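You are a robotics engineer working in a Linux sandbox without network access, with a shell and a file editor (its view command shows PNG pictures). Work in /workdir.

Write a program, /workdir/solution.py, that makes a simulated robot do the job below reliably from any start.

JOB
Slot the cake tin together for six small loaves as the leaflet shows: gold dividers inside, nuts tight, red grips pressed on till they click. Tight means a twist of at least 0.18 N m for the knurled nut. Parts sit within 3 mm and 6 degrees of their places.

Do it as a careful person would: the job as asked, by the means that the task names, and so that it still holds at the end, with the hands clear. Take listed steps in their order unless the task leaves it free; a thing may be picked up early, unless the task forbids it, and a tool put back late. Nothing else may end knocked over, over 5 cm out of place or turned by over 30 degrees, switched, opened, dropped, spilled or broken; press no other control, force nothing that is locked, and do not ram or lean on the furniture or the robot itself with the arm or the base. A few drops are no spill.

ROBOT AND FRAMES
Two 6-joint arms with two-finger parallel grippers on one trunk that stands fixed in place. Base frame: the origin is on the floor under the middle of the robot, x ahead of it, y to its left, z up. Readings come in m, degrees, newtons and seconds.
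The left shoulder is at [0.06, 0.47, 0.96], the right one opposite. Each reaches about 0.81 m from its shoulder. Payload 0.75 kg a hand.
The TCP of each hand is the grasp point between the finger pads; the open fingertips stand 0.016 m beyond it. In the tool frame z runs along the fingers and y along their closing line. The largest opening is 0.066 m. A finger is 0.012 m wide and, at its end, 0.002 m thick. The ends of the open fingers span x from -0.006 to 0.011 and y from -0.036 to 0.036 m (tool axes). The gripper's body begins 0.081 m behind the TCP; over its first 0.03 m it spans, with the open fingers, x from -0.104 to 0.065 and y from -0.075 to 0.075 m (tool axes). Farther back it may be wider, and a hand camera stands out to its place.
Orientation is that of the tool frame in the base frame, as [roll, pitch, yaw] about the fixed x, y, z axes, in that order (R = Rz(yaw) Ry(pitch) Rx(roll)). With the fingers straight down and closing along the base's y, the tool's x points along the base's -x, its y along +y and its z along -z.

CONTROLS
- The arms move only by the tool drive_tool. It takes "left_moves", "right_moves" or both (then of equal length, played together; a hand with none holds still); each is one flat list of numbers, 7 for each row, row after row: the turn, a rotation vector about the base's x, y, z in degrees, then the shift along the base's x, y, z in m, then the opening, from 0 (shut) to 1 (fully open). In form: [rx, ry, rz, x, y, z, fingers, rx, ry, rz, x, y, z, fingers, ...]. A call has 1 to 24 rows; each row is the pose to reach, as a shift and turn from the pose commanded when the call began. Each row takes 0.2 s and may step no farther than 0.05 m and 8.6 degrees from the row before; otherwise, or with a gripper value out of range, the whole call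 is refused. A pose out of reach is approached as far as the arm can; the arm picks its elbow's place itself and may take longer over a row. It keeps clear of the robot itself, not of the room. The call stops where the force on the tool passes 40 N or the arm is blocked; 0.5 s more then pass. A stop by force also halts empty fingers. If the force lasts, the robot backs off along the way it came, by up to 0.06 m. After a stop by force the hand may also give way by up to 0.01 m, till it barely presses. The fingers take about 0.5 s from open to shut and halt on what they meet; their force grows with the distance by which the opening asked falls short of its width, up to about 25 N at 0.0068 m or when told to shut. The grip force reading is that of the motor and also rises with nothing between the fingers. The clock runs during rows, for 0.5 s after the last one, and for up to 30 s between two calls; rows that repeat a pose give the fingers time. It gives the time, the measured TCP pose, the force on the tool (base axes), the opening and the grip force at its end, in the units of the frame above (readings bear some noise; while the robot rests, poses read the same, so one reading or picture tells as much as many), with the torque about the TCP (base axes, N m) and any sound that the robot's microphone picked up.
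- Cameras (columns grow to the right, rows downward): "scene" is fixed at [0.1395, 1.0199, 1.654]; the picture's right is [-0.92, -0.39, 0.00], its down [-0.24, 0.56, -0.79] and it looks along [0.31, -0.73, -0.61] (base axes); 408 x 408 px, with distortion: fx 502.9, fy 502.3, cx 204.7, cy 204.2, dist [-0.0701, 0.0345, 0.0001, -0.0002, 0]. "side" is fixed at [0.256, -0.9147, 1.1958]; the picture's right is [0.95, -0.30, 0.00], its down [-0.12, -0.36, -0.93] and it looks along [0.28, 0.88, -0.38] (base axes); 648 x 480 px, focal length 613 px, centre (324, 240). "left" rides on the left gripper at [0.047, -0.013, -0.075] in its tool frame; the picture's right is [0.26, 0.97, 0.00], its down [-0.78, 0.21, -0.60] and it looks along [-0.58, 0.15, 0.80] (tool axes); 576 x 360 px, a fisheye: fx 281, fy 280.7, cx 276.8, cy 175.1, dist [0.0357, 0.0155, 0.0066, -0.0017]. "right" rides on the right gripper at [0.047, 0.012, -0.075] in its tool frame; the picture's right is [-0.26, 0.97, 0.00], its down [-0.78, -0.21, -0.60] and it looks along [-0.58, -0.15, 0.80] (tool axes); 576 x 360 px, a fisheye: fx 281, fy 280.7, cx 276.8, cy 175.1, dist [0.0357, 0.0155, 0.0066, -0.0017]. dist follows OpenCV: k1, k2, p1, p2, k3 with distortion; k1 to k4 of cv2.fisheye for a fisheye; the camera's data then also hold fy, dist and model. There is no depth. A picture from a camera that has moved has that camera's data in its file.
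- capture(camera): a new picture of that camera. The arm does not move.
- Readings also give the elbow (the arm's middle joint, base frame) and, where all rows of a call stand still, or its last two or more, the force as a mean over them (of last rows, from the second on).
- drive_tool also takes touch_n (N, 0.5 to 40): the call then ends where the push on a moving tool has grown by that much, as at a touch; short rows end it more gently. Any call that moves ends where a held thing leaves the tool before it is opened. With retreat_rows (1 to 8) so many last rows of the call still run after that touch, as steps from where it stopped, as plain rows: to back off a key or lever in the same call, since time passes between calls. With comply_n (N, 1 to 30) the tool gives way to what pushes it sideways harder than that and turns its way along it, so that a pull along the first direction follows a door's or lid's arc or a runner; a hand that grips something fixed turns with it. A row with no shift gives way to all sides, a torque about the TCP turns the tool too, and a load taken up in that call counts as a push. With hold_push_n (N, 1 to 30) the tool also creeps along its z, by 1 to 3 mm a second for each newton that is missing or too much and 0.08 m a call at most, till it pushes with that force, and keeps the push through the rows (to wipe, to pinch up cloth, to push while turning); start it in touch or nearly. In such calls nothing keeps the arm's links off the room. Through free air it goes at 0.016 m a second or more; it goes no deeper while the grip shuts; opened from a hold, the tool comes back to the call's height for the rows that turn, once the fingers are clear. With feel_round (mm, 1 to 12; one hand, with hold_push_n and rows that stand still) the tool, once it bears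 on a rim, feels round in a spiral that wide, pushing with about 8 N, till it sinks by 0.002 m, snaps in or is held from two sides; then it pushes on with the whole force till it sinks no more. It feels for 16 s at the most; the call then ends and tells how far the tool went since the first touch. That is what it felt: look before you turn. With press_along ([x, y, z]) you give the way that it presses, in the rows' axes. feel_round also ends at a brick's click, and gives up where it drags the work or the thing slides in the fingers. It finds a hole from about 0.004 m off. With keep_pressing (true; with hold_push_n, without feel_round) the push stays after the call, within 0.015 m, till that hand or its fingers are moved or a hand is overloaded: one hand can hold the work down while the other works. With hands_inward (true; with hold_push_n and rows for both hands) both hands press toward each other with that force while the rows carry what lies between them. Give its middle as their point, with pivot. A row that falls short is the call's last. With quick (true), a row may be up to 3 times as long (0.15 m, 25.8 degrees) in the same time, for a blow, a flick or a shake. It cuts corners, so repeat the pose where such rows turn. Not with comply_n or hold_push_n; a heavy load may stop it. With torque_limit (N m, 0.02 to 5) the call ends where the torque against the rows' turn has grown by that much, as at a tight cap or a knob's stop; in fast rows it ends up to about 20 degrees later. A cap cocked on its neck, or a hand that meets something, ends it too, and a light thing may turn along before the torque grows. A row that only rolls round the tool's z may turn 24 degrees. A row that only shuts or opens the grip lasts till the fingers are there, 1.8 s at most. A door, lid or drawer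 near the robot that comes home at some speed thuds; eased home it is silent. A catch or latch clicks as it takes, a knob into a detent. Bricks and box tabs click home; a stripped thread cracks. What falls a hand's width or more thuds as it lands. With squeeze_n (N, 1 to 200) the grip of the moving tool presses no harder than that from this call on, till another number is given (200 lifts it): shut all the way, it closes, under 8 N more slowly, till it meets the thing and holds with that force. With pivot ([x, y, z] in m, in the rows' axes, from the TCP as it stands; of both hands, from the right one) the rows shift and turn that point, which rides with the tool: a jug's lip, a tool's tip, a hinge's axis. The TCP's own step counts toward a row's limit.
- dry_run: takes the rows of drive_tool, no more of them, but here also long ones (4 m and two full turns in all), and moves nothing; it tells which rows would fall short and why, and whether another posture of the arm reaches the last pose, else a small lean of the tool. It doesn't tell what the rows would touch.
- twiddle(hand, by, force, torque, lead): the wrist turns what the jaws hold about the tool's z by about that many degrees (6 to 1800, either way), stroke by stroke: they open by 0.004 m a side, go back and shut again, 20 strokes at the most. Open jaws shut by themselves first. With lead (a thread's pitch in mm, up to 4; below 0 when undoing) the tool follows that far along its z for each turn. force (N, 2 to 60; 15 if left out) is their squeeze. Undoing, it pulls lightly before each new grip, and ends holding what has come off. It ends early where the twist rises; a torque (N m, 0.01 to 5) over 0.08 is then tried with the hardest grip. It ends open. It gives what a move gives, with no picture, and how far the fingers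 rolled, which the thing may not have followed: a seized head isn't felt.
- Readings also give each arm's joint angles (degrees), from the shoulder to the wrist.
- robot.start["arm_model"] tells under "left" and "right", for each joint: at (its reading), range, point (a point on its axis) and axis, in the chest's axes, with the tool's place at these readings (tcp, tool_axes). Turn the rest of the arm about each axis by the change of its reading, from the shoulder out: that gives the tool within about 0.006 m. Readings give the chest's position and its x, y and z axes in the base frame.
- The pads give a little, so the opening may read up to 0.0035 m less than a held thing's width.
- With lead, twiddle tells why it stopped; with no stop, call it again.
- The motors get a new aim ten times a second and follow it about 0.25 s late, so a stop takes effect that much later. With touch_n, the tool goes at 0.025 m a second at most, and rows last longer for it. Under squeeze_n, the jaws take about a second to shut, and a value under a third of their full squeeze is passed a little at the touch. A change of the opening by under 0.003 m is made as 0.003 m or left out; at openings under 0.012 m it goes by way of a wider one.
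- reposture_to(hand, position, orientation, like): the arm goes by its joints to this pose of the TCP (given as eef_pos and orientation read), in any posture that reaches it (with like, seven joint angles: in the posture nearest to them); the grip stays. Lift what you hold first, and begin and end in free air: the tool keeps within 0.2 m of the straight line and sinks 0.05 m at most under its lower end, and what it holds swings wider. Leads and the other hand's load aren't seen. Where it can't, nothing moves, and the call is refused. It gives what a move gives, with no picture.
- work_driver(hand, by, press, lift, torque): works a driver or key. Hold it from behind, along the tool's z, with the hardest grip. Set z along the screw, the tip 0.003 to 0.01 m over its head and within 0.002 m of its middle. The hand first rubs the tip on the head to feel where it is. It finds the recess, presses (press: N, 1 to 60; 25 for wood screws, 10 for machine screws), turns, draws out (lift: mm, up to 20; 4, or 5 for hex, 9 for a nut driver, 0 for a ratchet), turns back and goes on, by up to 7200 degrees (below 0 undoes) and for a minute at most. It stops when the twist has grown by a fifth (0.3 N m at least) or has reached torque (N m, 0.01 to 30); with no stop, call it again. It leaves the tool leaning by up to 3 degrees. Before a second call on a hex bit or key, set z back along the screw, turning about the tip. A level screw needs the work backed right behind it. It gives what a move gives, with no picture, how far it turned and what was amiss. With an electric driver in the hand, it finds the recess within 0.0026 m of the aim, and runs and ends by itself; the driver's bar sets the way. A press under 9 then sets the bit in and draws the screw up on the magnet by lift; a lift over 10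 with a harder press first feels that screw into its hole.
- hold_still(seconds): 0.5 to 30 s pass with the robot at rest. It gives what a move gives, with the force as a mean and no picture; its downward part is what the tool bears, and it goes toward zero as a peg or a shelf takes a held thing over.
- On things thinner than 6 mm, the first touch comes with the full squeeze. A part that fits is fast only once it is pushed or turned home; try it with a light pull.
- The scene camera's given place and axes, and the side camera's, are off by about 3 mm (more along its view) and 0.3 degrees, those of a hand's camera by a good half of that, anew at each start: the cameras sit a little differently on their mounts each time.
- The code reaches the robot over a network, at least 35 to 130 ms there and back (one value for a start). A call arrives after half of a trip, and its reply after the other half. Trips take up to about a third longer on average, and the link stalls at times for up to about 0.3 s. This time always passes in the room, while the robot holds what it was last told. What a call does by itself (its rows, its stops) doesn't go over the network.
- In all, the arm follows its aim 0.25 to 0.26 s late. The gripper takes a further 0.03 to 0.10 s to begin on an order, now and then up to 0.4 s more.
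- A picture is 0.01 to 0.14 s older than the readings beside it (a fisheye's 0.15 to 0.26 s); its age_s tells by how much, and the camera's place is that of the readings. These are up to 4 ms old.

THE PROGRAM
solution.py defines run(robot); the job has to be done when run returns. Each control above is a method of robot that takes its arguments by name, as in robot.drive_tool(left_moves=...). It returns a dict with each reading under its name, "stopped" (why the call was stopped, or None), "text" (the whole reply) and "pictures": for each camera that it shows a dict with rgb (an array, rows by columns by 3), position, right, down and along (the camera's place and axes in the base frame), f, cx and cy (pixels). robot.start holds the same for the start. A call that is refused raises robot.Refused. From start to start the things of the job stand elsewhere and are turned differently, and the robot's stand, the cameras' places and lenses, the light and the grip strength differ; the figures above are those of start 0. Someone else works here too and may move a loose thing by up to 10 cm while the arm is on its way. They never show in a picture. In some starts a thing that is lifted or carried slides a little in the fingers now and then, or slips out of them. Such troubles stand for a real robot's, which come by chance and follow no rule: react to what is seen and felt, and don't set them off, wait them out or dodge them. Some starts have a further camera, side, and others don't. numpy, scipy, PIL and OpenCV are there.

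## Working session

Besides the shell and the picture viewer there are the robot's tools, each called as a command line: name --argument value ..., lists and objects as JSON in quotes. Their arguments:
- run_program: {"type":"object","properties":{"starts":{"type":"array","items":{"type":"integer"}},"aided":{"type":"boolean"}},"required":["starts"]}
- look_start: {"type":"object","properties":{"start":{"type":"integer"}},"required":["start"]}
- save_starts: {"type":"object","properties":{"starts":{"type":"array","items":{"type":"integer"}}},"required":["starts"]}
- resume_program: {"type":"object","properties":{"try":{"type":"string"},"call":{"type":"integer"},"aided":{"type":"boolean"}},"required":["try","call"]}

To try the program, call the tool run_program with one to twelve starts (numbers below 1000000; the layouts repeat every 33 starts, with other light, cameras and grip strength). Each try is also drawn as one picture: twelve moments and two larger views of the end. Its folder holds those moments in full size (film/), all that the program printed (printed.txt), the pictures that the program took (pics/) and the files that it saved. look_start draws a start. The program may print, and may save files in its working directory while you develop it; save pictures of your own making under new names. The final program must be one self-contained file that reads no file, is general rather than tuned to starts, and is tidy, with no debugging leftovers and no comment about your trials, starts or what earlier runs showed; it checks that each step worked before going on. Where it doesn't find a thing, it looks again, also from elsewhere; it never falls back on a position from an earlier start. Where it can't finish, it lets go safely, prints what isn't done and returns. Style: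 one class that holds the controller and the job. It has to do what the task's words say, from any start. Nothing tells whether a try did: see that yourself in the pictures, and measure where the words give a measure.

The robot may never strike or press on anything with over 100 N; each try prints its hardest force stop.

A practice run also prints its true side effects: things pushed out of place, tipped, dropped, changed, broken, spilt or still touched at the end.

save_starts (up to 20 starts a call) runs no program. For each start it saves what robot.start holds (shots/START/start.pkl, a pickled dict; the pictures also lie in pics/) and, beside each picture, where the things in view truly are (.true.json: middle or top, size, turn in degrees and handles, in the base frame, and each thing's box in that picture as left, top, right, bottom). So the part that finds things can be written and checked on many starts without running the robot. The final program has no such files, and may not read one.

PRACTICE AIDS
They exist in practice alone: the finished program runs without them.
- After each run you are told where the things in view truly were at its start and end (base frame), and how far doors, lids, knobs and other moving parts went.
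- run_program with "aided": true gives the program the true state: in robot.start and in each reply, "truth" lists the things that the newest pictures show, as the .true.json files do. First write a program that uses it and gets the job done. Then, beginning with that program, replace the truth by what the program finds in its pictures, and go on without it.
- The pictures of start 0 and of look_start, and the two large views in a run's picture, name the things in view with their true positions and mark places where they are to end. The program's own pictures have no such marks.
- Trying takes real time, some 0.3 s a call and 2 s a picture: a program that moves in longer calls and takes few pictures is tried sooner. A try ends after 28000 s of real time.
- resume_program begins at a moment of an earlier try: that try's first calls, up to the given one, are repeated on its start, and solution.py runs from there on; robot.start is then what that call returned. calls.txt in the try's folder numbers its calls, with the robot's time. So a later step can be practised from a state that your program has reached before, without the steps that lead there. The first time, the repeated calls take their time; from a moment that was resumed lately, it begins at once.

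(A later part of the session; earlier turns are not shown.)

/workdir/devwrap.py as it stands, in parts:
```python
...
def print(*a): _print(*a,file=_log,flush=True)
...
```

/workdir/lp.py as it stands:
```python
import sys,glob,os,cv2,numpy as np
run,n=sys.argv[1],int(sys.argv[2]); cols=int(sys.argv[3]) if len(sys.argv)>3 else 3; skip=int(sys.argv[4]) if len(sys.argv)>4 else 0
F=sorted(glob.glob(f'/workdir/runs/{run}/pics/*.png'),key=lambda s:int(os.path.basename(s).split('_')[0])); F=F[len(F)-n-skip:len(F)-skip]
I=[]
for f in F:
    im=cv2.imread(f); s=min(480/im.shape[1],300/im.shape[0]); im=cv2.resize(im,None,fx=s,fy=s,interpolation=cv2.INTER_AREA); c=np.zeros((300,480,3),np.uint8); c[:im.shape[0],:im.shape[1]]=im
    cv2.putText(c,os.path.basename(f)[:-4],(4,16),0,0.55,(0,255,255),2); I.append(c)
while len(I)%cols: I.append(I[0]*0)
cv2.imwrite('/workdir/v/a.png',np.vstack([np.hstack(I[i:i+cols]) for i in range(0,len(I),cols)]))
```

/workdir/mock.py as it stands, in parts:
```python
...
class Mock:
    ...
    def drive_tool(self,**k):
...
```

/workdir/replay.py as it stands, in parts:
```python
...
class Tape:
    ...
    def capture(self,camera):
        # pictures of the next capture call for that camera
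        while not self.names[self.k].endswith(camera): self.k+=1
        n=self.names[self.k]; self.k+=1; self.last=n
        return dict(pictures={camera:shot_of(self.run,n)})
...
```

View /workdir/v/a.png

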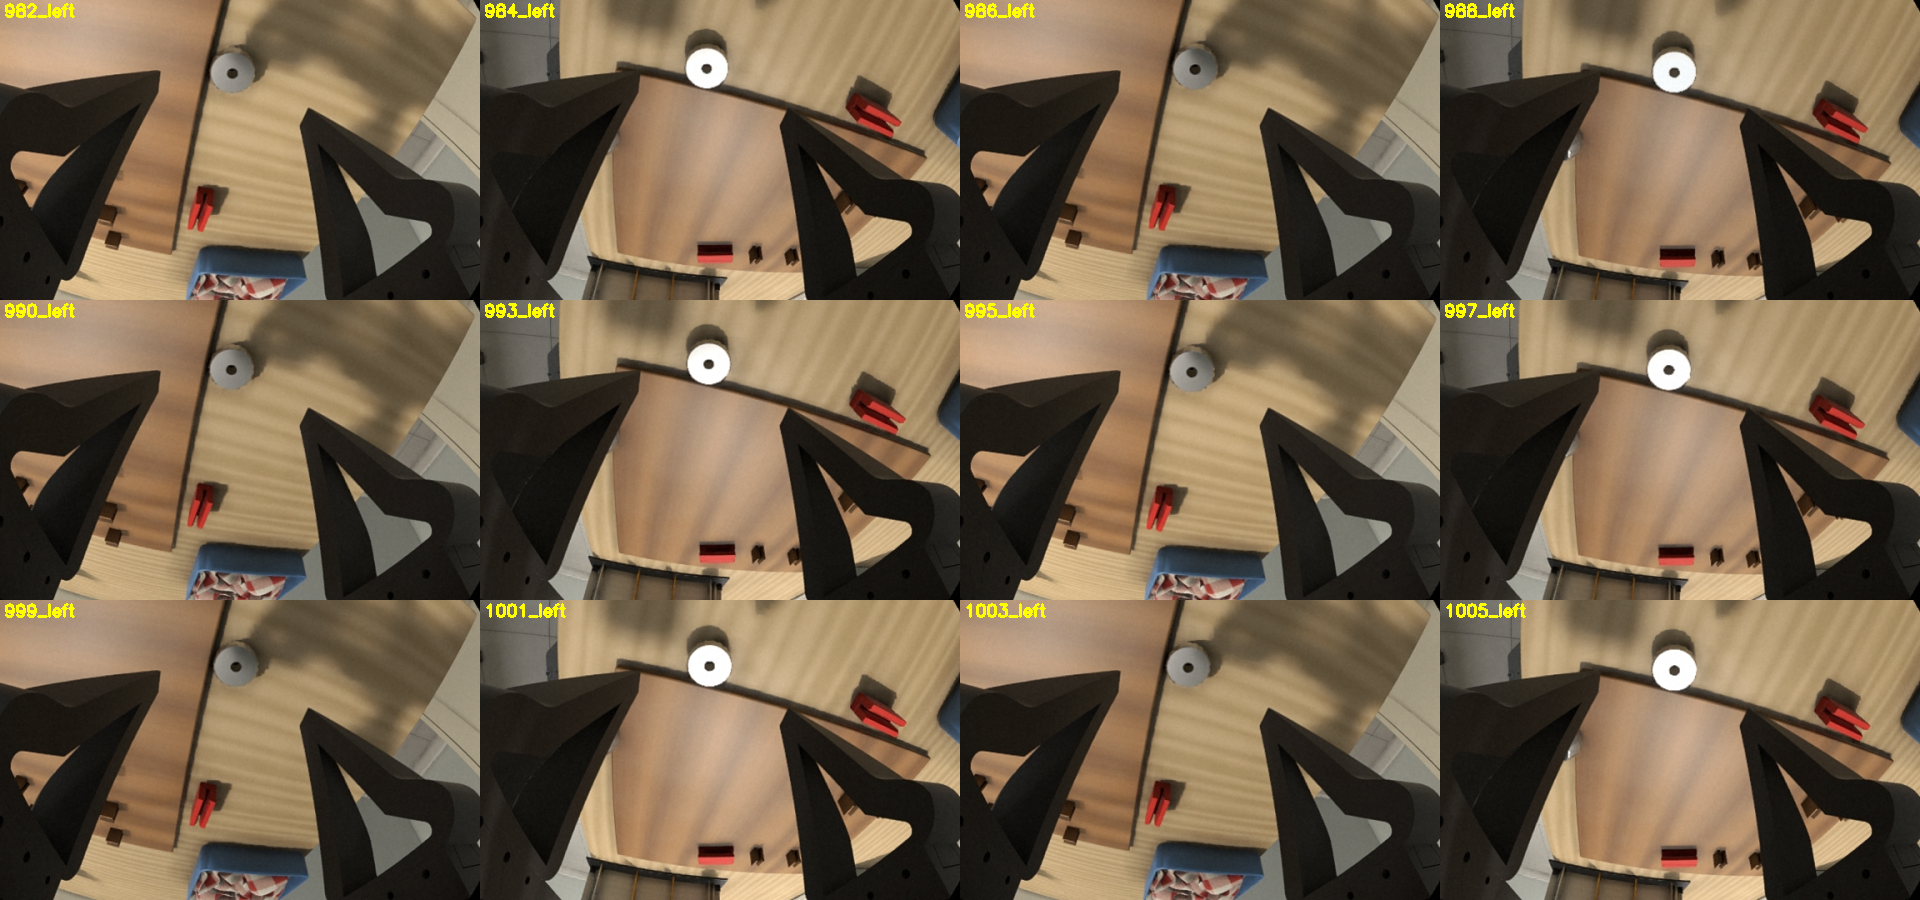

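```bash
cd /workdir; tail -14 runs/037_start7/calls.txt | cut -c1-200; python lp.py 037_start7 3 3 0; cp v/a.png v/b.png; python lp.py 037_start3 6 3 0; python -c "
import cv2,numpy as np
cv2.imwrite('v/a.png',np.vstack([cv2.imread('v/b.png'),cv2.imread('v/a.png')]))"; tail -22 runs/037_start3/calls.txt | tr '\n' ';'
```

```text
722 1021.2 s capture
723 1021.3 s capture
724 1026.4 s drive_tool
725 1026.8 s capture
726 1030.4 s drive_tool
727 1030.8 s capture
728 1032.5 s drive_tool
729 1033.7 s drive_tool
730 1034.9 s drive_tool
731 1035.7 s drive_tool
732 1036.9 s drive_tool
733 1038.1 s drive_tool
734 1040.4 s drive_tool
735 1041.2 s reposture_to
613 827.7 s capture;614 834.8 s drive_tool;615 836.1 s drive_tool;616 836.5 s capture;617 838.6 s drive_tool;618 839.4 s drive_tool;619 840.2 s drive_tool;620 841.4 s drive_tool;621 842.6 s drive_tool;622 843.5 s drive_tool;623 844.6 s drive_tool;624 845.8 s drive_tool;625 846.1 s capture;626 847.6 s drive_tool;627 847.9 s capture;628 849.9 s drive_tool;629 851.1 s drive_tool;630 852.3 s drive_tool;631 853.3 s drive_tool;632 854.1 s drive_tool;633 855.2 s drive_tool;634 856.0 s reposture_to;
```

View /workdir/v/a.png

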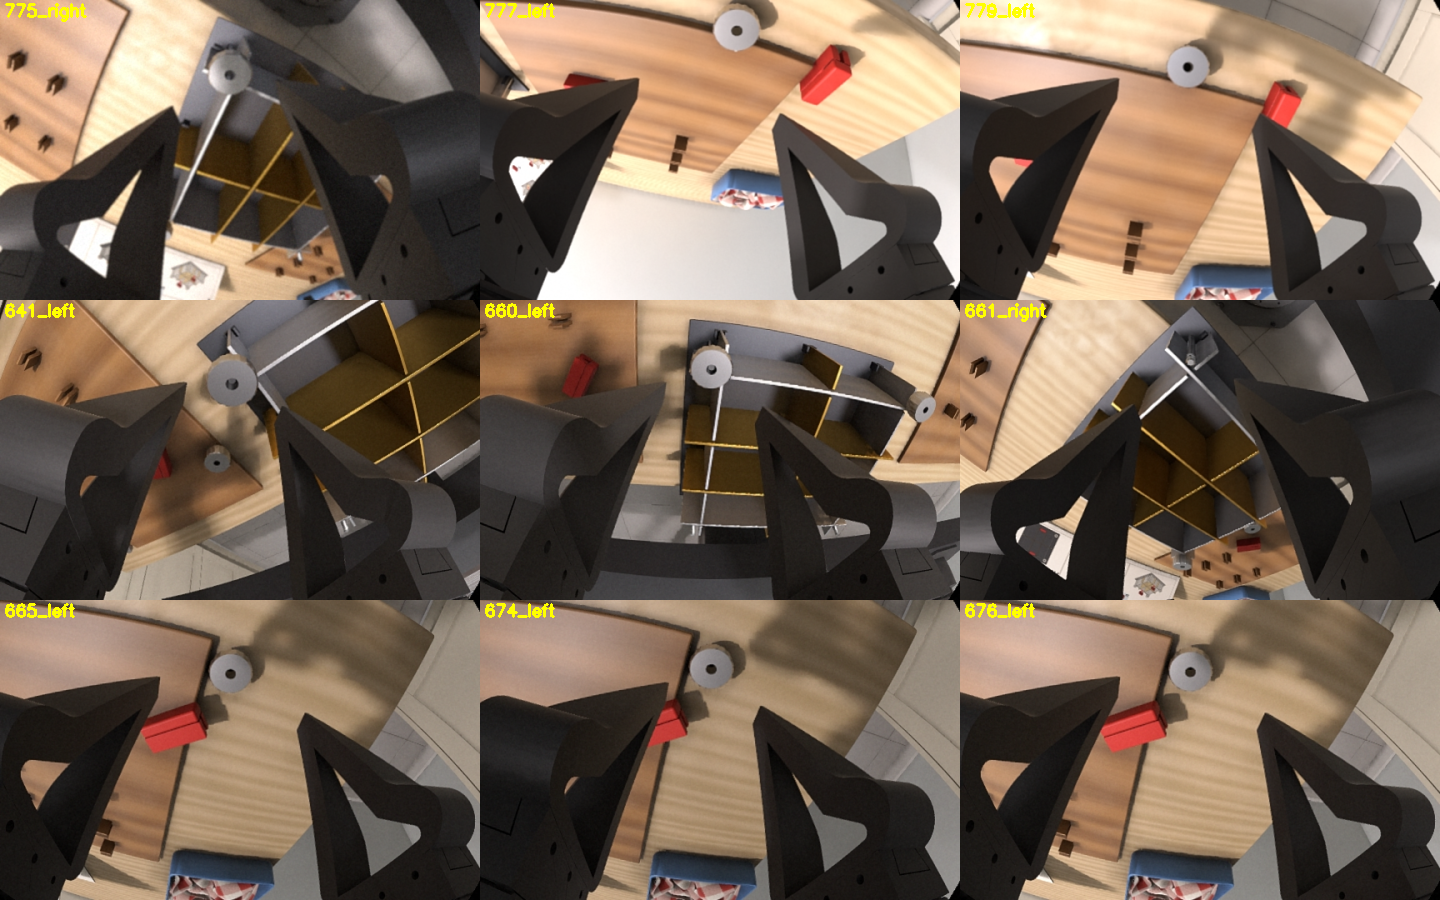

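```bash
cd /workdir; for s in 13 29; do echo "== $s"; tail -14 runs/037_start$s/calls.txt | tr '\n' ';'; echo; tail -6 runs/037_start$s/log.txt | cut -c1-250; done; cat runs/037_start7/printed.txt | tail -5 | cut -c1-300; ls faults | head; grep -h "left the tool" runs/*/log.txt runs/*/printed.txt | cut -c1-120 | sort | uniq -c | sort -rn | head -20
```

```text
== 13
17 48.8 s drive_tool;18 49.1 s capture;19 51.6 s drive_tool;20 52.4 s drive_tool;21 53.1 s drive_tool;22 54.3 s drive_tool;23 55.5 s drive_tool;24 56.3 s drive_tool;25 57.0 s drive_tool;26 57.8 s drive_tool;27 58.9 s drive_tool;28 60.1 s drive_tool;29 65.5 s drive_tool;30 66.3 s reposture_to;
  45s #16 move grip [480.  347.3 747.9] [ 0.   2.3 -0.1] y-0.3 t90
   [stop] 66s row 24 (left hand): the held thing left the tool; the commanded 
CRASH 66s RuntimeError('a move was stopped: stopped in row 24 (left hand): the held thing left the tool; the commanded pose is now the measured one') script:2454/prepare:2319/make_room:1911/move_part:2415/move_part:1726/set_down:1734/fly:1373/drive:1
end calls 30 t 66.3
== 29
359 459.6 s drive_tool;360 460.9 s drive_tool;361 461.3 s capture;362 461.5 s capture;363 465.7 s drive_tool;364 466.1 s capture;365 467.1 s drive_tool;366 468.4 s drive_tool;367 469.7 s drive_tool;368 470.5 s drive_tool;369 471.4 s drive_tool;370 472.6 s drive_tool;371 474.6 s drive_tool;372 475.4 s reposture_to;
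 412s #318  seat err 1.0 [ 0.4 -0.5 -0.6  0.2 -0.1 -0.1] true [ 1.2 -0.9 -0.8] y0.1 t0 | plate [ 2. -1.  0.] y0.2 t0
 457s #358  lowered left 0.1 F [-0.3 -0.7  6. ]
 461s #362  seat err 1.8 [ 0.1 -1.2 -0.4  0.2  0.  -0.2] true [ 1.9 -0.8 -0.6] y0.0 t0 | plate [ 2.5 -1.5  0. ] y0.2 t0
   [stop] 475s row 4 (right hand): the held thing left the tool; the commanded 
CRASH 475s RuntimeError('a move was stopped: stopped in row 4 (right hand): the held thing left the tool; the commanded pose is now the measured one') script:2454/cross_walls:2341/place_wall:2063/lift_wall:1988/rise:1385/go:1378/drive:1334
end calls 372 t 475.4
CRASH 1041s RuntimeError('a move was stopped: stopped in row 6 (left hand): the held thing left the tool; the commanded pose is now the measured one') script:2454/nuts:2345/fit_nut_on:2423/fit_nut_on:2216/fetch:1749/move_part:2415/move_part:1726/set_down:1734/fly:1373/drive:1334
faults0.pkl
faults12.pkl
faults13.pkl
faults16.pkl
faults19.pkl
faults22.pkl
faults3.pkl
faults31.pkl
faults5.pkl
faults7.pkl
      2 CRASH 66s RuntimeError('a move was stopped: stopped in row 24 (left hand): the held thing left the tool; the commanded p
      2 CRASH 475s RuntimeError('a move was stopped: stopped in row 4 (right hand): the held thing left the tool; the commanded 
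      2 CRASH 1041s RuntimeError('a move was stopped: stopped in row 6 (left hand): the held thing left the tool; the commanded 
      1 stopped: stopped in row 3 (left hand): the held thing left the tool; the commanded pose is now the measured one
      1 stopped: stopped in row 2 (left hand): the held thing left the tool; the commanded pose is now the measured one
      1    [stop] 881s row 3 (left hand): the held thing left the tool; the commanded p
      1    [stop] 874s row 4 (left hand): the held thing left the tool; the commanded p
      1    [stop] 874s row 10 (left hand): the held thing left the tool; the commanded 
      1    [stop] 690s row 10 (left hand): the held thing left the tool; the commanded 
      1    [stop] 672s row 6 (left hand): the held thing left the tool; the commanded p
      1    [stop] 66s row 24 (left hand): the held thing left the tool; the commanded 
      1    [stop] 655s stopped in row 1 (left hand): the held thing left the tool; the commanded pose is now the measured o
      1    [stop] 641s row 10 (left hand): the held thing left the tool; the commanded 
      1    [stop] 627s row 14 (left hand): the held thing left the tool; the commanded 
      1    [stop] 601s stopped in row 12 (left hand): the held thing left the tool; the commanded pose is now the measured 
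      1    [stop] 590s stopped in row 6 (left hand): the held thing left the tool; the commanded pose is now the measured o
      1    [stop] 475s row 4 (right hand): the held thing left the tool; the commanded 
      1    [stop] 1097s row 9 (left hand): the held thing left the tool; the commanded p
      1    [stop] 1040s row 6 (left hand): the held thing left the tool; the commanded p
```

```bash
cd /workdir; cat > solution.py <<'E'
import numpy as np
np.set_printoptions(precision=1,suppress=True)
def run(robot):
    s=robot.start; side='left' if s['left_finger_gap']<0.06 and s['left_grip_force']>3 else 'right'
    def show(r):
        c=robot.capture(camera=side); p=np.array(r[side+'_eef_pos'])
        T=sorted(c['truth'],key=lambda t:np.linalg.norm(np.array(t['centre'])-p))[0]
        print(r['clock'],side,p*1000,r[side+'_orientation'],'gap',r[side+'_finger_gap'],r[side+'_grip_force'],'F',r[side+'_ft_force'],T['name'],(np.array(T['centre'])-p)*1000,T['yaw'],T['tilt'],r.get('stopped'))
    show(s)
    for k in range(5):
        r=robot.drive_tool(**{side+'_moves':[0,0,0,0,0,0.005,0,0,0,0,0,0,0.01,0,0,0,0,0,0,0.015,0]}); show(r)
        if r['stopped']: break
E
```

```text
(no output)
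```

resume_program --try "037_start13" --call 28 --aided true

```text
start 13: the program ran to its end; ended at 66 s after 11 calls; force stops 0; side effects: tin grip0 is still touched; picture: runs/038_start13/film.png
truly, at the start (base frame, m): tin floor plate middle [0.584, -0.109, 0.782], turned -92.0 degrees; side wall middle [0.615, 0.18, 0.783], turned -90.0 degrees; side wall middle [0.725, 0.18, 0.783], turned -90.0 degrees; middle divider middle [0.67, 0.18, 0.783], turned -90.0 degrees; end wall middle [0.593, -0.327, 0.783], turned -4.0 degrees; end wall middle [0.585, -0.446, 0.783], turned -4.0 degrees; cross divider middle [0.589, -0.386, 0.783], turned -4.0 degrees; cross divider middle [0.581, -0.506, 0.783], turned -4.0 degrees; knurled nut middle [0.451, 0.283, 0.755], turned -177.0 degrees; knurled nut middle [0.553, 0.247, 0.755], turned -115.0 degrees; knurled nut middle [0.45, 0.111, 0.755], turned -3.0 degrees; knurled nut middle [0.507, 0.052, 0.755], turned -119.0 degrees; tin grip middle [0.48, 0.345, 0.748], turned 62.0 degrees; tin grip middle [0.543, 0.125, 0.759], turned -90.0 degrees; large wall stand middle [0.587, -0.416, 0.754], turned -94.0 degrees; small wall stand middle [0.595, 0.18, 0.754], turned -90.0 degrees
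truly, at the end (base frame, m): tin floor plate middle [0.584, -0.109, 0.782], turned -92.0 degrees; side wall middle [0.615, 0.18, 0.783], turned -90.0 degrees; side wall middle [0.725, 0.18, 0.783], turned -90.0 degrees; middle divider middle [0.67, 0.18, 0.783], turned -90.0 degrees; end wall middle [0.593, -0.327, 0.783], turned -4.0 degrees; end wall middle [0.585, -0.446, 0.783], turned -4.0 degrees; cross divider middle [0.589, -0.386, 0.783], turned -4.0 degrees; cross divider middle [0.581, -0.506, 0.783], turned -4.0 degrees; knurled nut middle [0.451, 0.283, 0.755], turned -177.0 degrees; knurled nut middle [0.553, 0.247, 0.755], turned -115.0 degrees; knurled nut middle [0.45, 0.111, 0.755], turned -3.0 degrees; knurled nut middle [0.507, 0.052, 0.755], turned -119.0 degrees; tin grip middle [0.484, 0.342, 0.852], turned 62.0 degrees; tin grip middle [0.543, 0.125, 0.759], turned -90.0 degrees; small wall stand middle [0.595, 0.18, 0.754], turned -90.0 degrees; checked tea towel middle [0.807, 0.424, 0.762], its own corners [[0.724, 0.496, 0.745], [0.724, 0.363, 0.745], [0.88, 0.356, 0.78], [0.85, 0.496, 0.746]], 21% lying open
60.1 left [483.8 343.1 788.5] [-179.4, 5.2, 150.0] gap 0.0417 27.0 F [0.6, 0.5, -4.3] tin grip [ -1.8  -1.1 -11.5] 62.0 90 None
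61.3 left [484.  342.8 803.2] [-179.4, 5.1, 149.9] gap 0.0417 27.9 F [-0.2, -0.1, -3.1] tin grip [ -2.   -0.8 -11.2] 62.0 90 None
62.6 left [483.1 343.1 818.5] [-179.4, 5.1, 149.9] gap 0.0417 27.6 F [-0.3, 0.2, -1.8] tin grip [ -1.1  -0.1 -11.5] 62.0 90 None
63.8 left [484.6 342.7 833.8] [-179.4, 5.2, 149.9] gap 0.0417 27.8 F [0.8, 0.1, -3.8] tin grip [ -1.6  -0.7 -11.8] 62.0 90 None
65.0 left [484.7 342.8 848.4] [-179.4, 5.1, 149.9] gap 0.0417 27.6 F [0.7, 1.4, -3.9] tin grip [ -1.7  -0.8 -11.4] 62.0 90 None
66.2 left [485.3 342.6 864.2] [-179.4, 5.1, 149.8] gap 0.0417 27.5 F [0.5, 0.3, -2.8] tin grip [ -1.3  -0.6 -12.2] 62.0 90 None
```

resume_program --try "037_start29" --call 370 --aided true

```text
start 29: the program ran to its end; ended at 476 s after 5 calls; force stops 0; side effects: none; picture: runs/039_start29/film.png
truly, at the start (base frame, m): tin floor plate middle [0.554, 0.008, 0.782], turned -89.0 degrees; side wall middle [0.565, 0.28, 0.783], turned -90.0 degrees; side wall middle [0.675, 0.28, 0.783], turned -90.0 degrees; middle divider middle [0.62, 0.28, 0.783], turned -90.0 degrees; end wall middle [0.521, -0.218, 0.783], turned -1.0 degrees; end wall middle [0.519, -0.338, 0.783], turned -1.0 degrees; cross divider middle [0.52, -0.278, 0.783], turned -1.0 degrees; cross divider middle [0.518, -0.398, 0.783], turned -1.0 degrees; knurled nut middle [0.464, 0.375, 0.755], turned 0.0 degrees; knurled nut middle [0.467, 0.483, 0.747], turned -72.0 degrees; knurled nut middle [0.495, 0.244, 0.755], turned -82.0 degrees; knurled nut middle [0.374, 0.163, 0.752], turned -48.0 degrees; tin grip middle [0.593, 0.357, 0.756], turned -97.0 degrees; tin grip middle [0.478, 0.208, 0.756], turned 1.0 degrees; small wall stand middle [0.545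, 0.28, 0.754], turned -90.0 degrees; large wall stand middle [0.519, -0.308, 0.754], turned -91.0 degrees
truly, at the end (base frame, m): tin floor plate middle [0.397, -0.032, 0.782], turned -47.0 degrees; side wall middle [0.333, -0.095, 0.779], turned -47.0 degrees; side wall middle [0.464, 0.029, 0.779], turned -47.0 degrees; middle divider middle [0.398, -0.033, 0.779], turned -47.0 degrees; end wall middle [0.46, -0.098, 0.779], turned 43.0 degrees; end wall middle [0.337, 0.032, 0.779], turned 43.0 degrees; cross divider middle [0.512, -0.314, 0.783], turned 0.0 degrees; cross divider middle [0.519, -0.434, 0.783], turned 0.0 degrees; knurled nut middle [0.424, 0.375, 0.755], turned 0.0 degrees; knurled nut middle [0.467, 0.483, 0.747], turned -72.0 degrees; knurled nut middle [0.456, 0.244, 0.755], turned -81.0 degrees; knurled nut middle [0.377, 0.264, 0.755], turned -76.0 degrees; tin grip middle [0.553, 0.358, 0.756], turned -97.0 degrees; tin grip middle [0.439, 0.208, 0.756], turned 2.0 degrees; large wall stand middle [0.519, -0.344, 0.754], turned -90.0 degrees; small wall stand middle [0.505, 0.281, 0.754], turned -89.0 degrees
472.6 right [ 504.4 -316.7  818.7] [179.4, -2.0, 178.5] gap 0.0017 26.8 F [-1.3, -0.4, -0.1] cross divider [ 14.6   2.7 -34.7] 0.0 0 None
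474.1 right [ 504.6 -316.1  831.6] [179.4, -2.2, 178.7] gap 0.0019 26.6 F [1.3, 0.8, -3.2] cross divider [ 11.4   2.1 -48.6] 0.0 0 None
476.2 right [ 505.1 -316.   847.3] [179.4, -2.2, 178.7] gap 0.0 21.2 F [-0.5, -0.3, -0.6] cross divider [  6.9   2.  -64.3] 0.0 0 stopped in row 3 (right hand): the held thing left the tool; the commanded pose is now the measured one
```

resume_program --try "037_start7" --call 732 --aided true

```text
start 7: the program ran to its end; ended at 1044 s after 11 calls; force stops 0; side effects: tin nut0 is still touched; picture: runs/040_start7/film.png
truly, at the start (base frame, m): tin floor plate middle [0.441, -0.068, 0.782], turned 7.0 degrees; side wall middle [0.515, 0.23, 0.783], turned -90.0 degrees; side wall middle [0.625, 0.23, 0.783], turned -90.0 degrees; middle divider middle [0.57, 0.23, 0.783], turned -90.0 degrees; end wall middle [0.487, -0.283, 0.783], turned -4.0 degrees; end wall middle [0.478, -0.402, 0.783], turned -4.0 degrees; cross divider middle [0.482, -0.343, 0.783], turned -4.0 degrees; cross divider middle [0.474, -0.462, 0.783], turned -4.0 degrees; knurled nut middle [0.326, 0.314, 0.752], turned 159.0 degrees; knurled nut middle [0.501, 0.403, 0.747], turned 85.0 degrees; knurled nut middle [0.392, 0.189, 0.755], turned -95.0 degrees; knurled nut middle [0.456, 0.126, 0.755], turned 3.0 degrees; tin grip middle [0.345, 0.377, 0.752], turned 2.0 degrees; tin grip middle [0.429, 0.184, 0.756], turned -90.0 degrees; small wall stand middle [0.495, 0.23, 0.754], turned -90.0 degrees
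truly, at the end (base frame, m): tin floor plate middle [0.388, -0.047, 0.782], turned 99.0 degrees; side wall middle [0.477, -0.032, 0.779], turned 99.0 degrees; side wall middle [0.299, -0.062, 0.779], turned 99.0 degrees; middle divider middle [0.388, -0.047, 0.779], turned 100.0 degrees; end wall middle [0.373, 0.041, 0.779], turned -171.0 degrees; end wall middle [0.403, -0.136, 0.779], turned -171.0 degrees; cross divider middle [0.383, -0.018, 0.779], turned -170.0 degrees; cross divider middle [0.393, -0.077, 0.779], turned -170.0 degrees; knurled nut middle [0.326, 0.323, 0.823], turned -174.0 degrees; knurled nut middle [0.501, -0.128, 0.821], turned -39.0 degrees; knurled nut middle [0.306, -0.16, 0.821], turned 101.0 degrees; knurled nut middle [0.274, 0.034, 0.821], turned 48.0 degrees; tin grip middle [0.347, 0.397, 0.751], turned -2.0 degrees; tin grip middle [0.432, 0.203, 0.756], turned -92.0 degrees; small wall stand middle [0.5, 0.247, 0.754], turned -92.0 degrees; large wall stand middle [0.478, -0.402, 0.754], turned -93.0 degrees
1036.9 left [332.3 318.2 763.6] [-179.8, 2.2, 176.5] gap 0.0256 33.0 F [2.8, -0.5, 0.2] knurled nut [ -3.3   4.8 -12.6] -174.0 18 None
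1038.2 left [332.  318.3 777.6] [-179.8, 2.3, 176.5] gap 0.0256 33.3 F [1.2, -0.7, -4.2] knurled nut [ -4.    4.7 -11.6] -174.0 18 None
1039.5 left [330.2 319.5 791.3] [180.0, 2.0, 176.6] gap 0.0256 32.9 F [0.2, 0.8, -3.8] knurled nut [ -4.2   4.5 -12.3] -174.0 18 None
1040.8 left [329.5 319.7 806.3] [-180.0, 1.8, 176.6] gap 0.0256 33.0 F [1.2, 0.0, -3.8] knurled nut [ -3.5   4.3 -12.3] -174.0 18 None
1042.1 left [330.5 319.1 820.9] [-180.0, 1.9, 176.6] gap 0.0256 32.4 F [-0.5, -0.9, -3.8] knurled nut [ -3.5   3.9 -11.9] -174.0 18 None
1043.4 left [330.5 319.1 835.7] [-180.0, 1.9, 176.6] gap 0.0256 32.8 F [-0.4, -0.2, -4.1] knurled nut [ -4.5   3.9 -12.7] -174.0 18 None
```

```bash
cd /workdir; cat > solution.py <<'E'
import numpy as np
np.set_printoptions(precision=1,suppress=True)
def run(robot):
    s=robot.start; side='left'
    def show(r):
        c=robot.capture(camera=side); p=np.array(r[side+'_eef_pos'])
        T=sorted(c['truth'],key=lambda t:np.linalg.norm(np.array(t['centre'])-p))[0]
        print(r['clock'],p*1000,'gap',r[side+'_finger_gap'],T['name'],(np.array(T['centre'])-p)*1000,T['yaw'],T['tilt'],r.get('stopped'),r.get('heard'))
    show(s); grip=s['left_finger_gap']>0.035
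    d=np.array([0,-0.03,0]) if grip else np.array([0.028,0,0])
    moves=[[0,0,0.03]]*(1 if grip else 2)+[d]*4+[-d]*3+[d]*3
    for m in moves:
        r=robot.drive_tool(left_moves=[0,0,0,*map(float,m),0]); show(r)
        if r['stopped']: break
E
```

```text
(no output)
```

resume_program --try "037_start13" --call 28 --aided true

```text
start 13: the program ran to its end; ended at 69 s after 23 calls; force stops 0; side effects: tin grip0 is still touched; picture: runs/041_start13/film.png
truly, at the start (base frame, m): tin floor plate middle [0.584, -0.109, 0.782], turned -92.0 degrees; side wall middle [0.615, 0.18, 0.783], turned -90.0 degrees; side wall middle [0.725, 0.18, 0.783], turned -90.0 degrees; middle divider middle [0.67, 0.18, 0.783], turned -90.0 degrees; end wall middle [0.593, -0.327, 0.783], turned -4.0 degrees; end wall middle [0.585, -0.446, 0.783], turned -4.0 degrees; cross divider middle [0.589, -0.386, 0.783], turned -4.0 degrees; cross divider middle [0.581, -0.506, 0.783], turned -4.0 degrees; knurled nut middle [0.451, 0.283, 0.755], turned -177.0 degrees; knurled nut middle [0.553, 0.247, 0.755], turned -115.0 degrees; knurled nut middle [0.45, 0.111, 0.755], turned -3.0 degrees; knurled nut middle [0.507, 0.052, 0.755], turned -119.0 degrees; tin grip middle [0.48, 0.345, 0.748], turned 62.0 degrees; tin grip middle [0.543, 0.125, 0.759], turned -90.0 degrees; large wall stand middle [0.587, -0.416, 0.754], turned -94.0 degrees; small wall stand middle [0.595, 0.18, 0.754], turned -90.0 degrees
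truly, at the end (base frame, m): tin floor plate middle [0.584, -0.109, 0.782], turned -92.0 degrees; side wall middle [0.615, 0.18, 0.783], turned -90.0 degrees; side wall middle [0.725, 0.18, 0.783], turned -90.0 degrees; middle divider middle [0.67, 0.18, 0.783], turned -90.0 degrees; end wall middle [0.593, -0.327, 0.783], turned -4.0 degrees; end wall middle [0.585, -0.446, 0.783], turned -4.0 degrees; cross divider middle [0.589, -0.386, 0.783], turned -4.0 degrees; cross divider middle [0.581, -0.506, 0.783], turned -4.0 degrees; knurled nut middle [0.451, 0.283, 0.755], turned -177.0 degrees; knurled nut middle [0.553, 0.247, 0.755], turned -115.0 degrees; knurled nut middle [0.45, 0.111, 0.755], turned -3.0 degrees; knurled nut middle [0.507, 0.052, 0.755], turned -119.0 degrees; tin grip middle [0.486, 0.22, 0.817], turned 62.0 degrees; tin grip middle [0.543, 0.125, 0.759], turned -90.0 degrees; small wall stand middle [0.595, 0.18, 0.754], turned -90.0 degrees; large wall stand middle [0.587, -0.416, 0.754], turned -94.0 degrees
60.1 [483.8 343.1 788.5] gap 0.0417 tin grip [ -1.8  -1.1 -11.5] 62.0 90 None None
60.9 [483.3 342.9 818.3] gap 0.0417 tin grip [ -1.3   0.1 -11.3] 62.0 90 None None
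61.7 [485.5 312.7 829.5] gap 0.0417 tin grip [ -0.5  -0.7 -11.5] 62.0 89 None None
62.5 [486.3 283.2 829.8] gap 0.0417 tin grip [ -1.3  -1.2 -11.8] 62.0 88 None None
63.3 [486.7 253.9 830.7] gap 0.0417 tin grip [ -0.7  -1.9 -11.7] 62.0 88 None None
64.1 [486.  223.3 830.9] gap 0.0417 tin grip [ -1.   -1.3 -11.9] 62.0 88 None None
65.0 [487.8 255.4 819.8] gap 0.0417 tin grip [ -1.8  -1.4 -11.8] 62.0 90 None None
65.8 [487.1 284.6 821.4] gap 0.0417 tin grip [ -1.1  -0.6 -11.4] 62.0 90 None None
66.6 [487.6 313.9 821.6] gap 0.0417 tin grip [ -1.6  -0.9 -11.6] 62.0 90 None None
67.4 [487.3 281.  831.5] gap 0.0417 tin grip [ -1.3  -1.  -11.5] 62.0 88 None None
68.2 [487.3 250.4 830.4] gap 0.0417 tin grip [ -1.3  -1.4 -12.4] 62.0 88 None None
69.0 [487.3 222.  829.2] gap 0.0417 tin grip [ -1.3  -2.  -12.2] 62.0 88 None None
```

resume_program --try "037_start7" --call 732 --aided true

```text
start 7: the program ran to its end; ended at 1048 s after 25 calls; force stops 0; side effects: tin nut0 is still touched; picture: runs/042_start7/film.png
truly, at the start (base frame, m): tin floor plate middle [0.441, -0.068, 0.782], turned 7.0 degrees; side wall middle [0.515, 0.23, 0.783], turned -90.0 degrees; side wall middle [0.625, 0.23, 0.783], turned -90.0 degrees; middle divider middle [0.57, 0.23, 0.783], turned -90.0 degrees; end wall middle [0.487, -0.283, 0.783], turned -4.0 degrees; end wall middle [0.478, -0.402, 0.783], turned -4.0 degrees; cross divider middle [0.482, -0.343, 0.783], turned -4.0 degrees; cross divider middle [0.474, -0.462, 0.783], turned -4.0 degrees; knurled nut middle [0.326, 0.314, 0.752], turned 159.0 degrees; knurled nut middle [0.501, 0.403, 0.747], turned 85.0 degrees; knurled nut middle [0.392, 0.189, 0.755], turned -95.0 degrees; knurled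 nut middle [0.456, 0.126, 0.755], turned 3.0 degrees; tin grip middle [0.345, 0.377, 0.752], turned 2.0 degrees; tin grip middle [0.429, 0.184, 0.756], turned -90.0 degrees; small wall stand middle [0.495, 0.23, 0.754], turned -90.0 degrees
truly, at the end (base frame, m): tin floor plate middle [0.388, -0.047, 0.782], turned 99.0 degrees; side wall middle [0.477, -0.032, 0.779], turned 99.0 degrees; side wall middle [0.299, -0.062, 0.779], turned 99.0 degrees; middle divider middle [0.388, -0.047, 0.779], turned 100.0 degrees; end wall middle [0.373, 0.041, 0.779], turned -171.0 degrees; end wall middle [0.403, -0.136, 0.779], turned -171.0 degrees; cross divider middle [0.383, -0.018, 0.779], turned -170.0 degrees; cross divider middle [0.393, -0.077, 0.779], turned -170.0 degrees; knurled nut middle [0.439, 0.32, 0.814], turned -174.0 degrees; knurled nut middle [0.501, -0.128, 0.821], turned -39.0 degrees; knurled nut middle [0.306, -0.16, 0.821], turned 101.0 degrees; knurled nut middle [0.274, 0.034, 0.821], turned 48.0 degrees; tin grip middle [0.347, 0.397, 0.751], turned -2.0 degrees; tin grip middle [0.432, 0.203, 0.756], turned -92.0 degrees; small wall stand middle [0.5, 0.247, 0.754], turned -92.0 degrees; checked tea towel middle [0.707, 0.474, 0.762], its own corners [[0.624, 0.546, 0.745], [0.624, 0.413, 0.745], [0.78, 0.406, 0.78], [0.75, 0.546, 0.746]], 21% lying open
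1036.9 [332.3 318.2 763.6] gap 0.0256 knurled nut [ -3.3   4.8 -12.6] -174.0 18 None None
1037.8 [330.5 319.4 791.4] gap 0.0256 knurled nut [ -4.5   4.6 -11.4] -174.0 18 None None
1038.7 [330.4 319.3 821.6] gap 0.0256 knurled nut [ -4.4   4.7 -11.6] -174.0 18 None None
1039.6 [358.6 317.2 826.9] gap 0.0256 knurled nut [ -3.6   3.8 -11.9] -174.0 19 None None
1040.5 [386.2 316.6 827.1] gap 0.0256 knurled nut [ -3.2   3.4 -12.1] -174.0 19 None None
1041.4 [413.8 317.  826.8] gap 0.0256 knurled nut [ -3.8   3.  -12.8] -174.0 19 None None
1042.3 [441.5 317.1 825.5] gap 0.0256 knurled nut [ -3.5   2.9 -11.5] -174.0 19 None None
1043.2 [417.5 317.3 820.4] gap 0.0256 knurled nut [ -4.5   3.7 -12.4] -174.0 18 None None
1044.1 [390.4 317.2 821.9] gap 0.0256 knurled nut [ -4.4   3.8 -11.9] -174.0 18 None None
1045.0 [361.8 317.2 822.5] gap 0.0256 knurled nut [ -4.8   3.8 -12.5] -174.0 18 None None
1045.9 [386.7 317.1 826.9] gap 0.0256 knurled nut [ -3.7   2.9 -11.9] -174.0 19 None None
1046.8 [414.4 317.5 826.4] gap 0.0256 knurled nut [ -3.4   2.5 -12.4] -174.0 19 None None
1047.7 [442.3 317.5 826.3] gap 0.0256 knurled nut [ -3.3   2.5 -12.3] -174.0 19 None None
```

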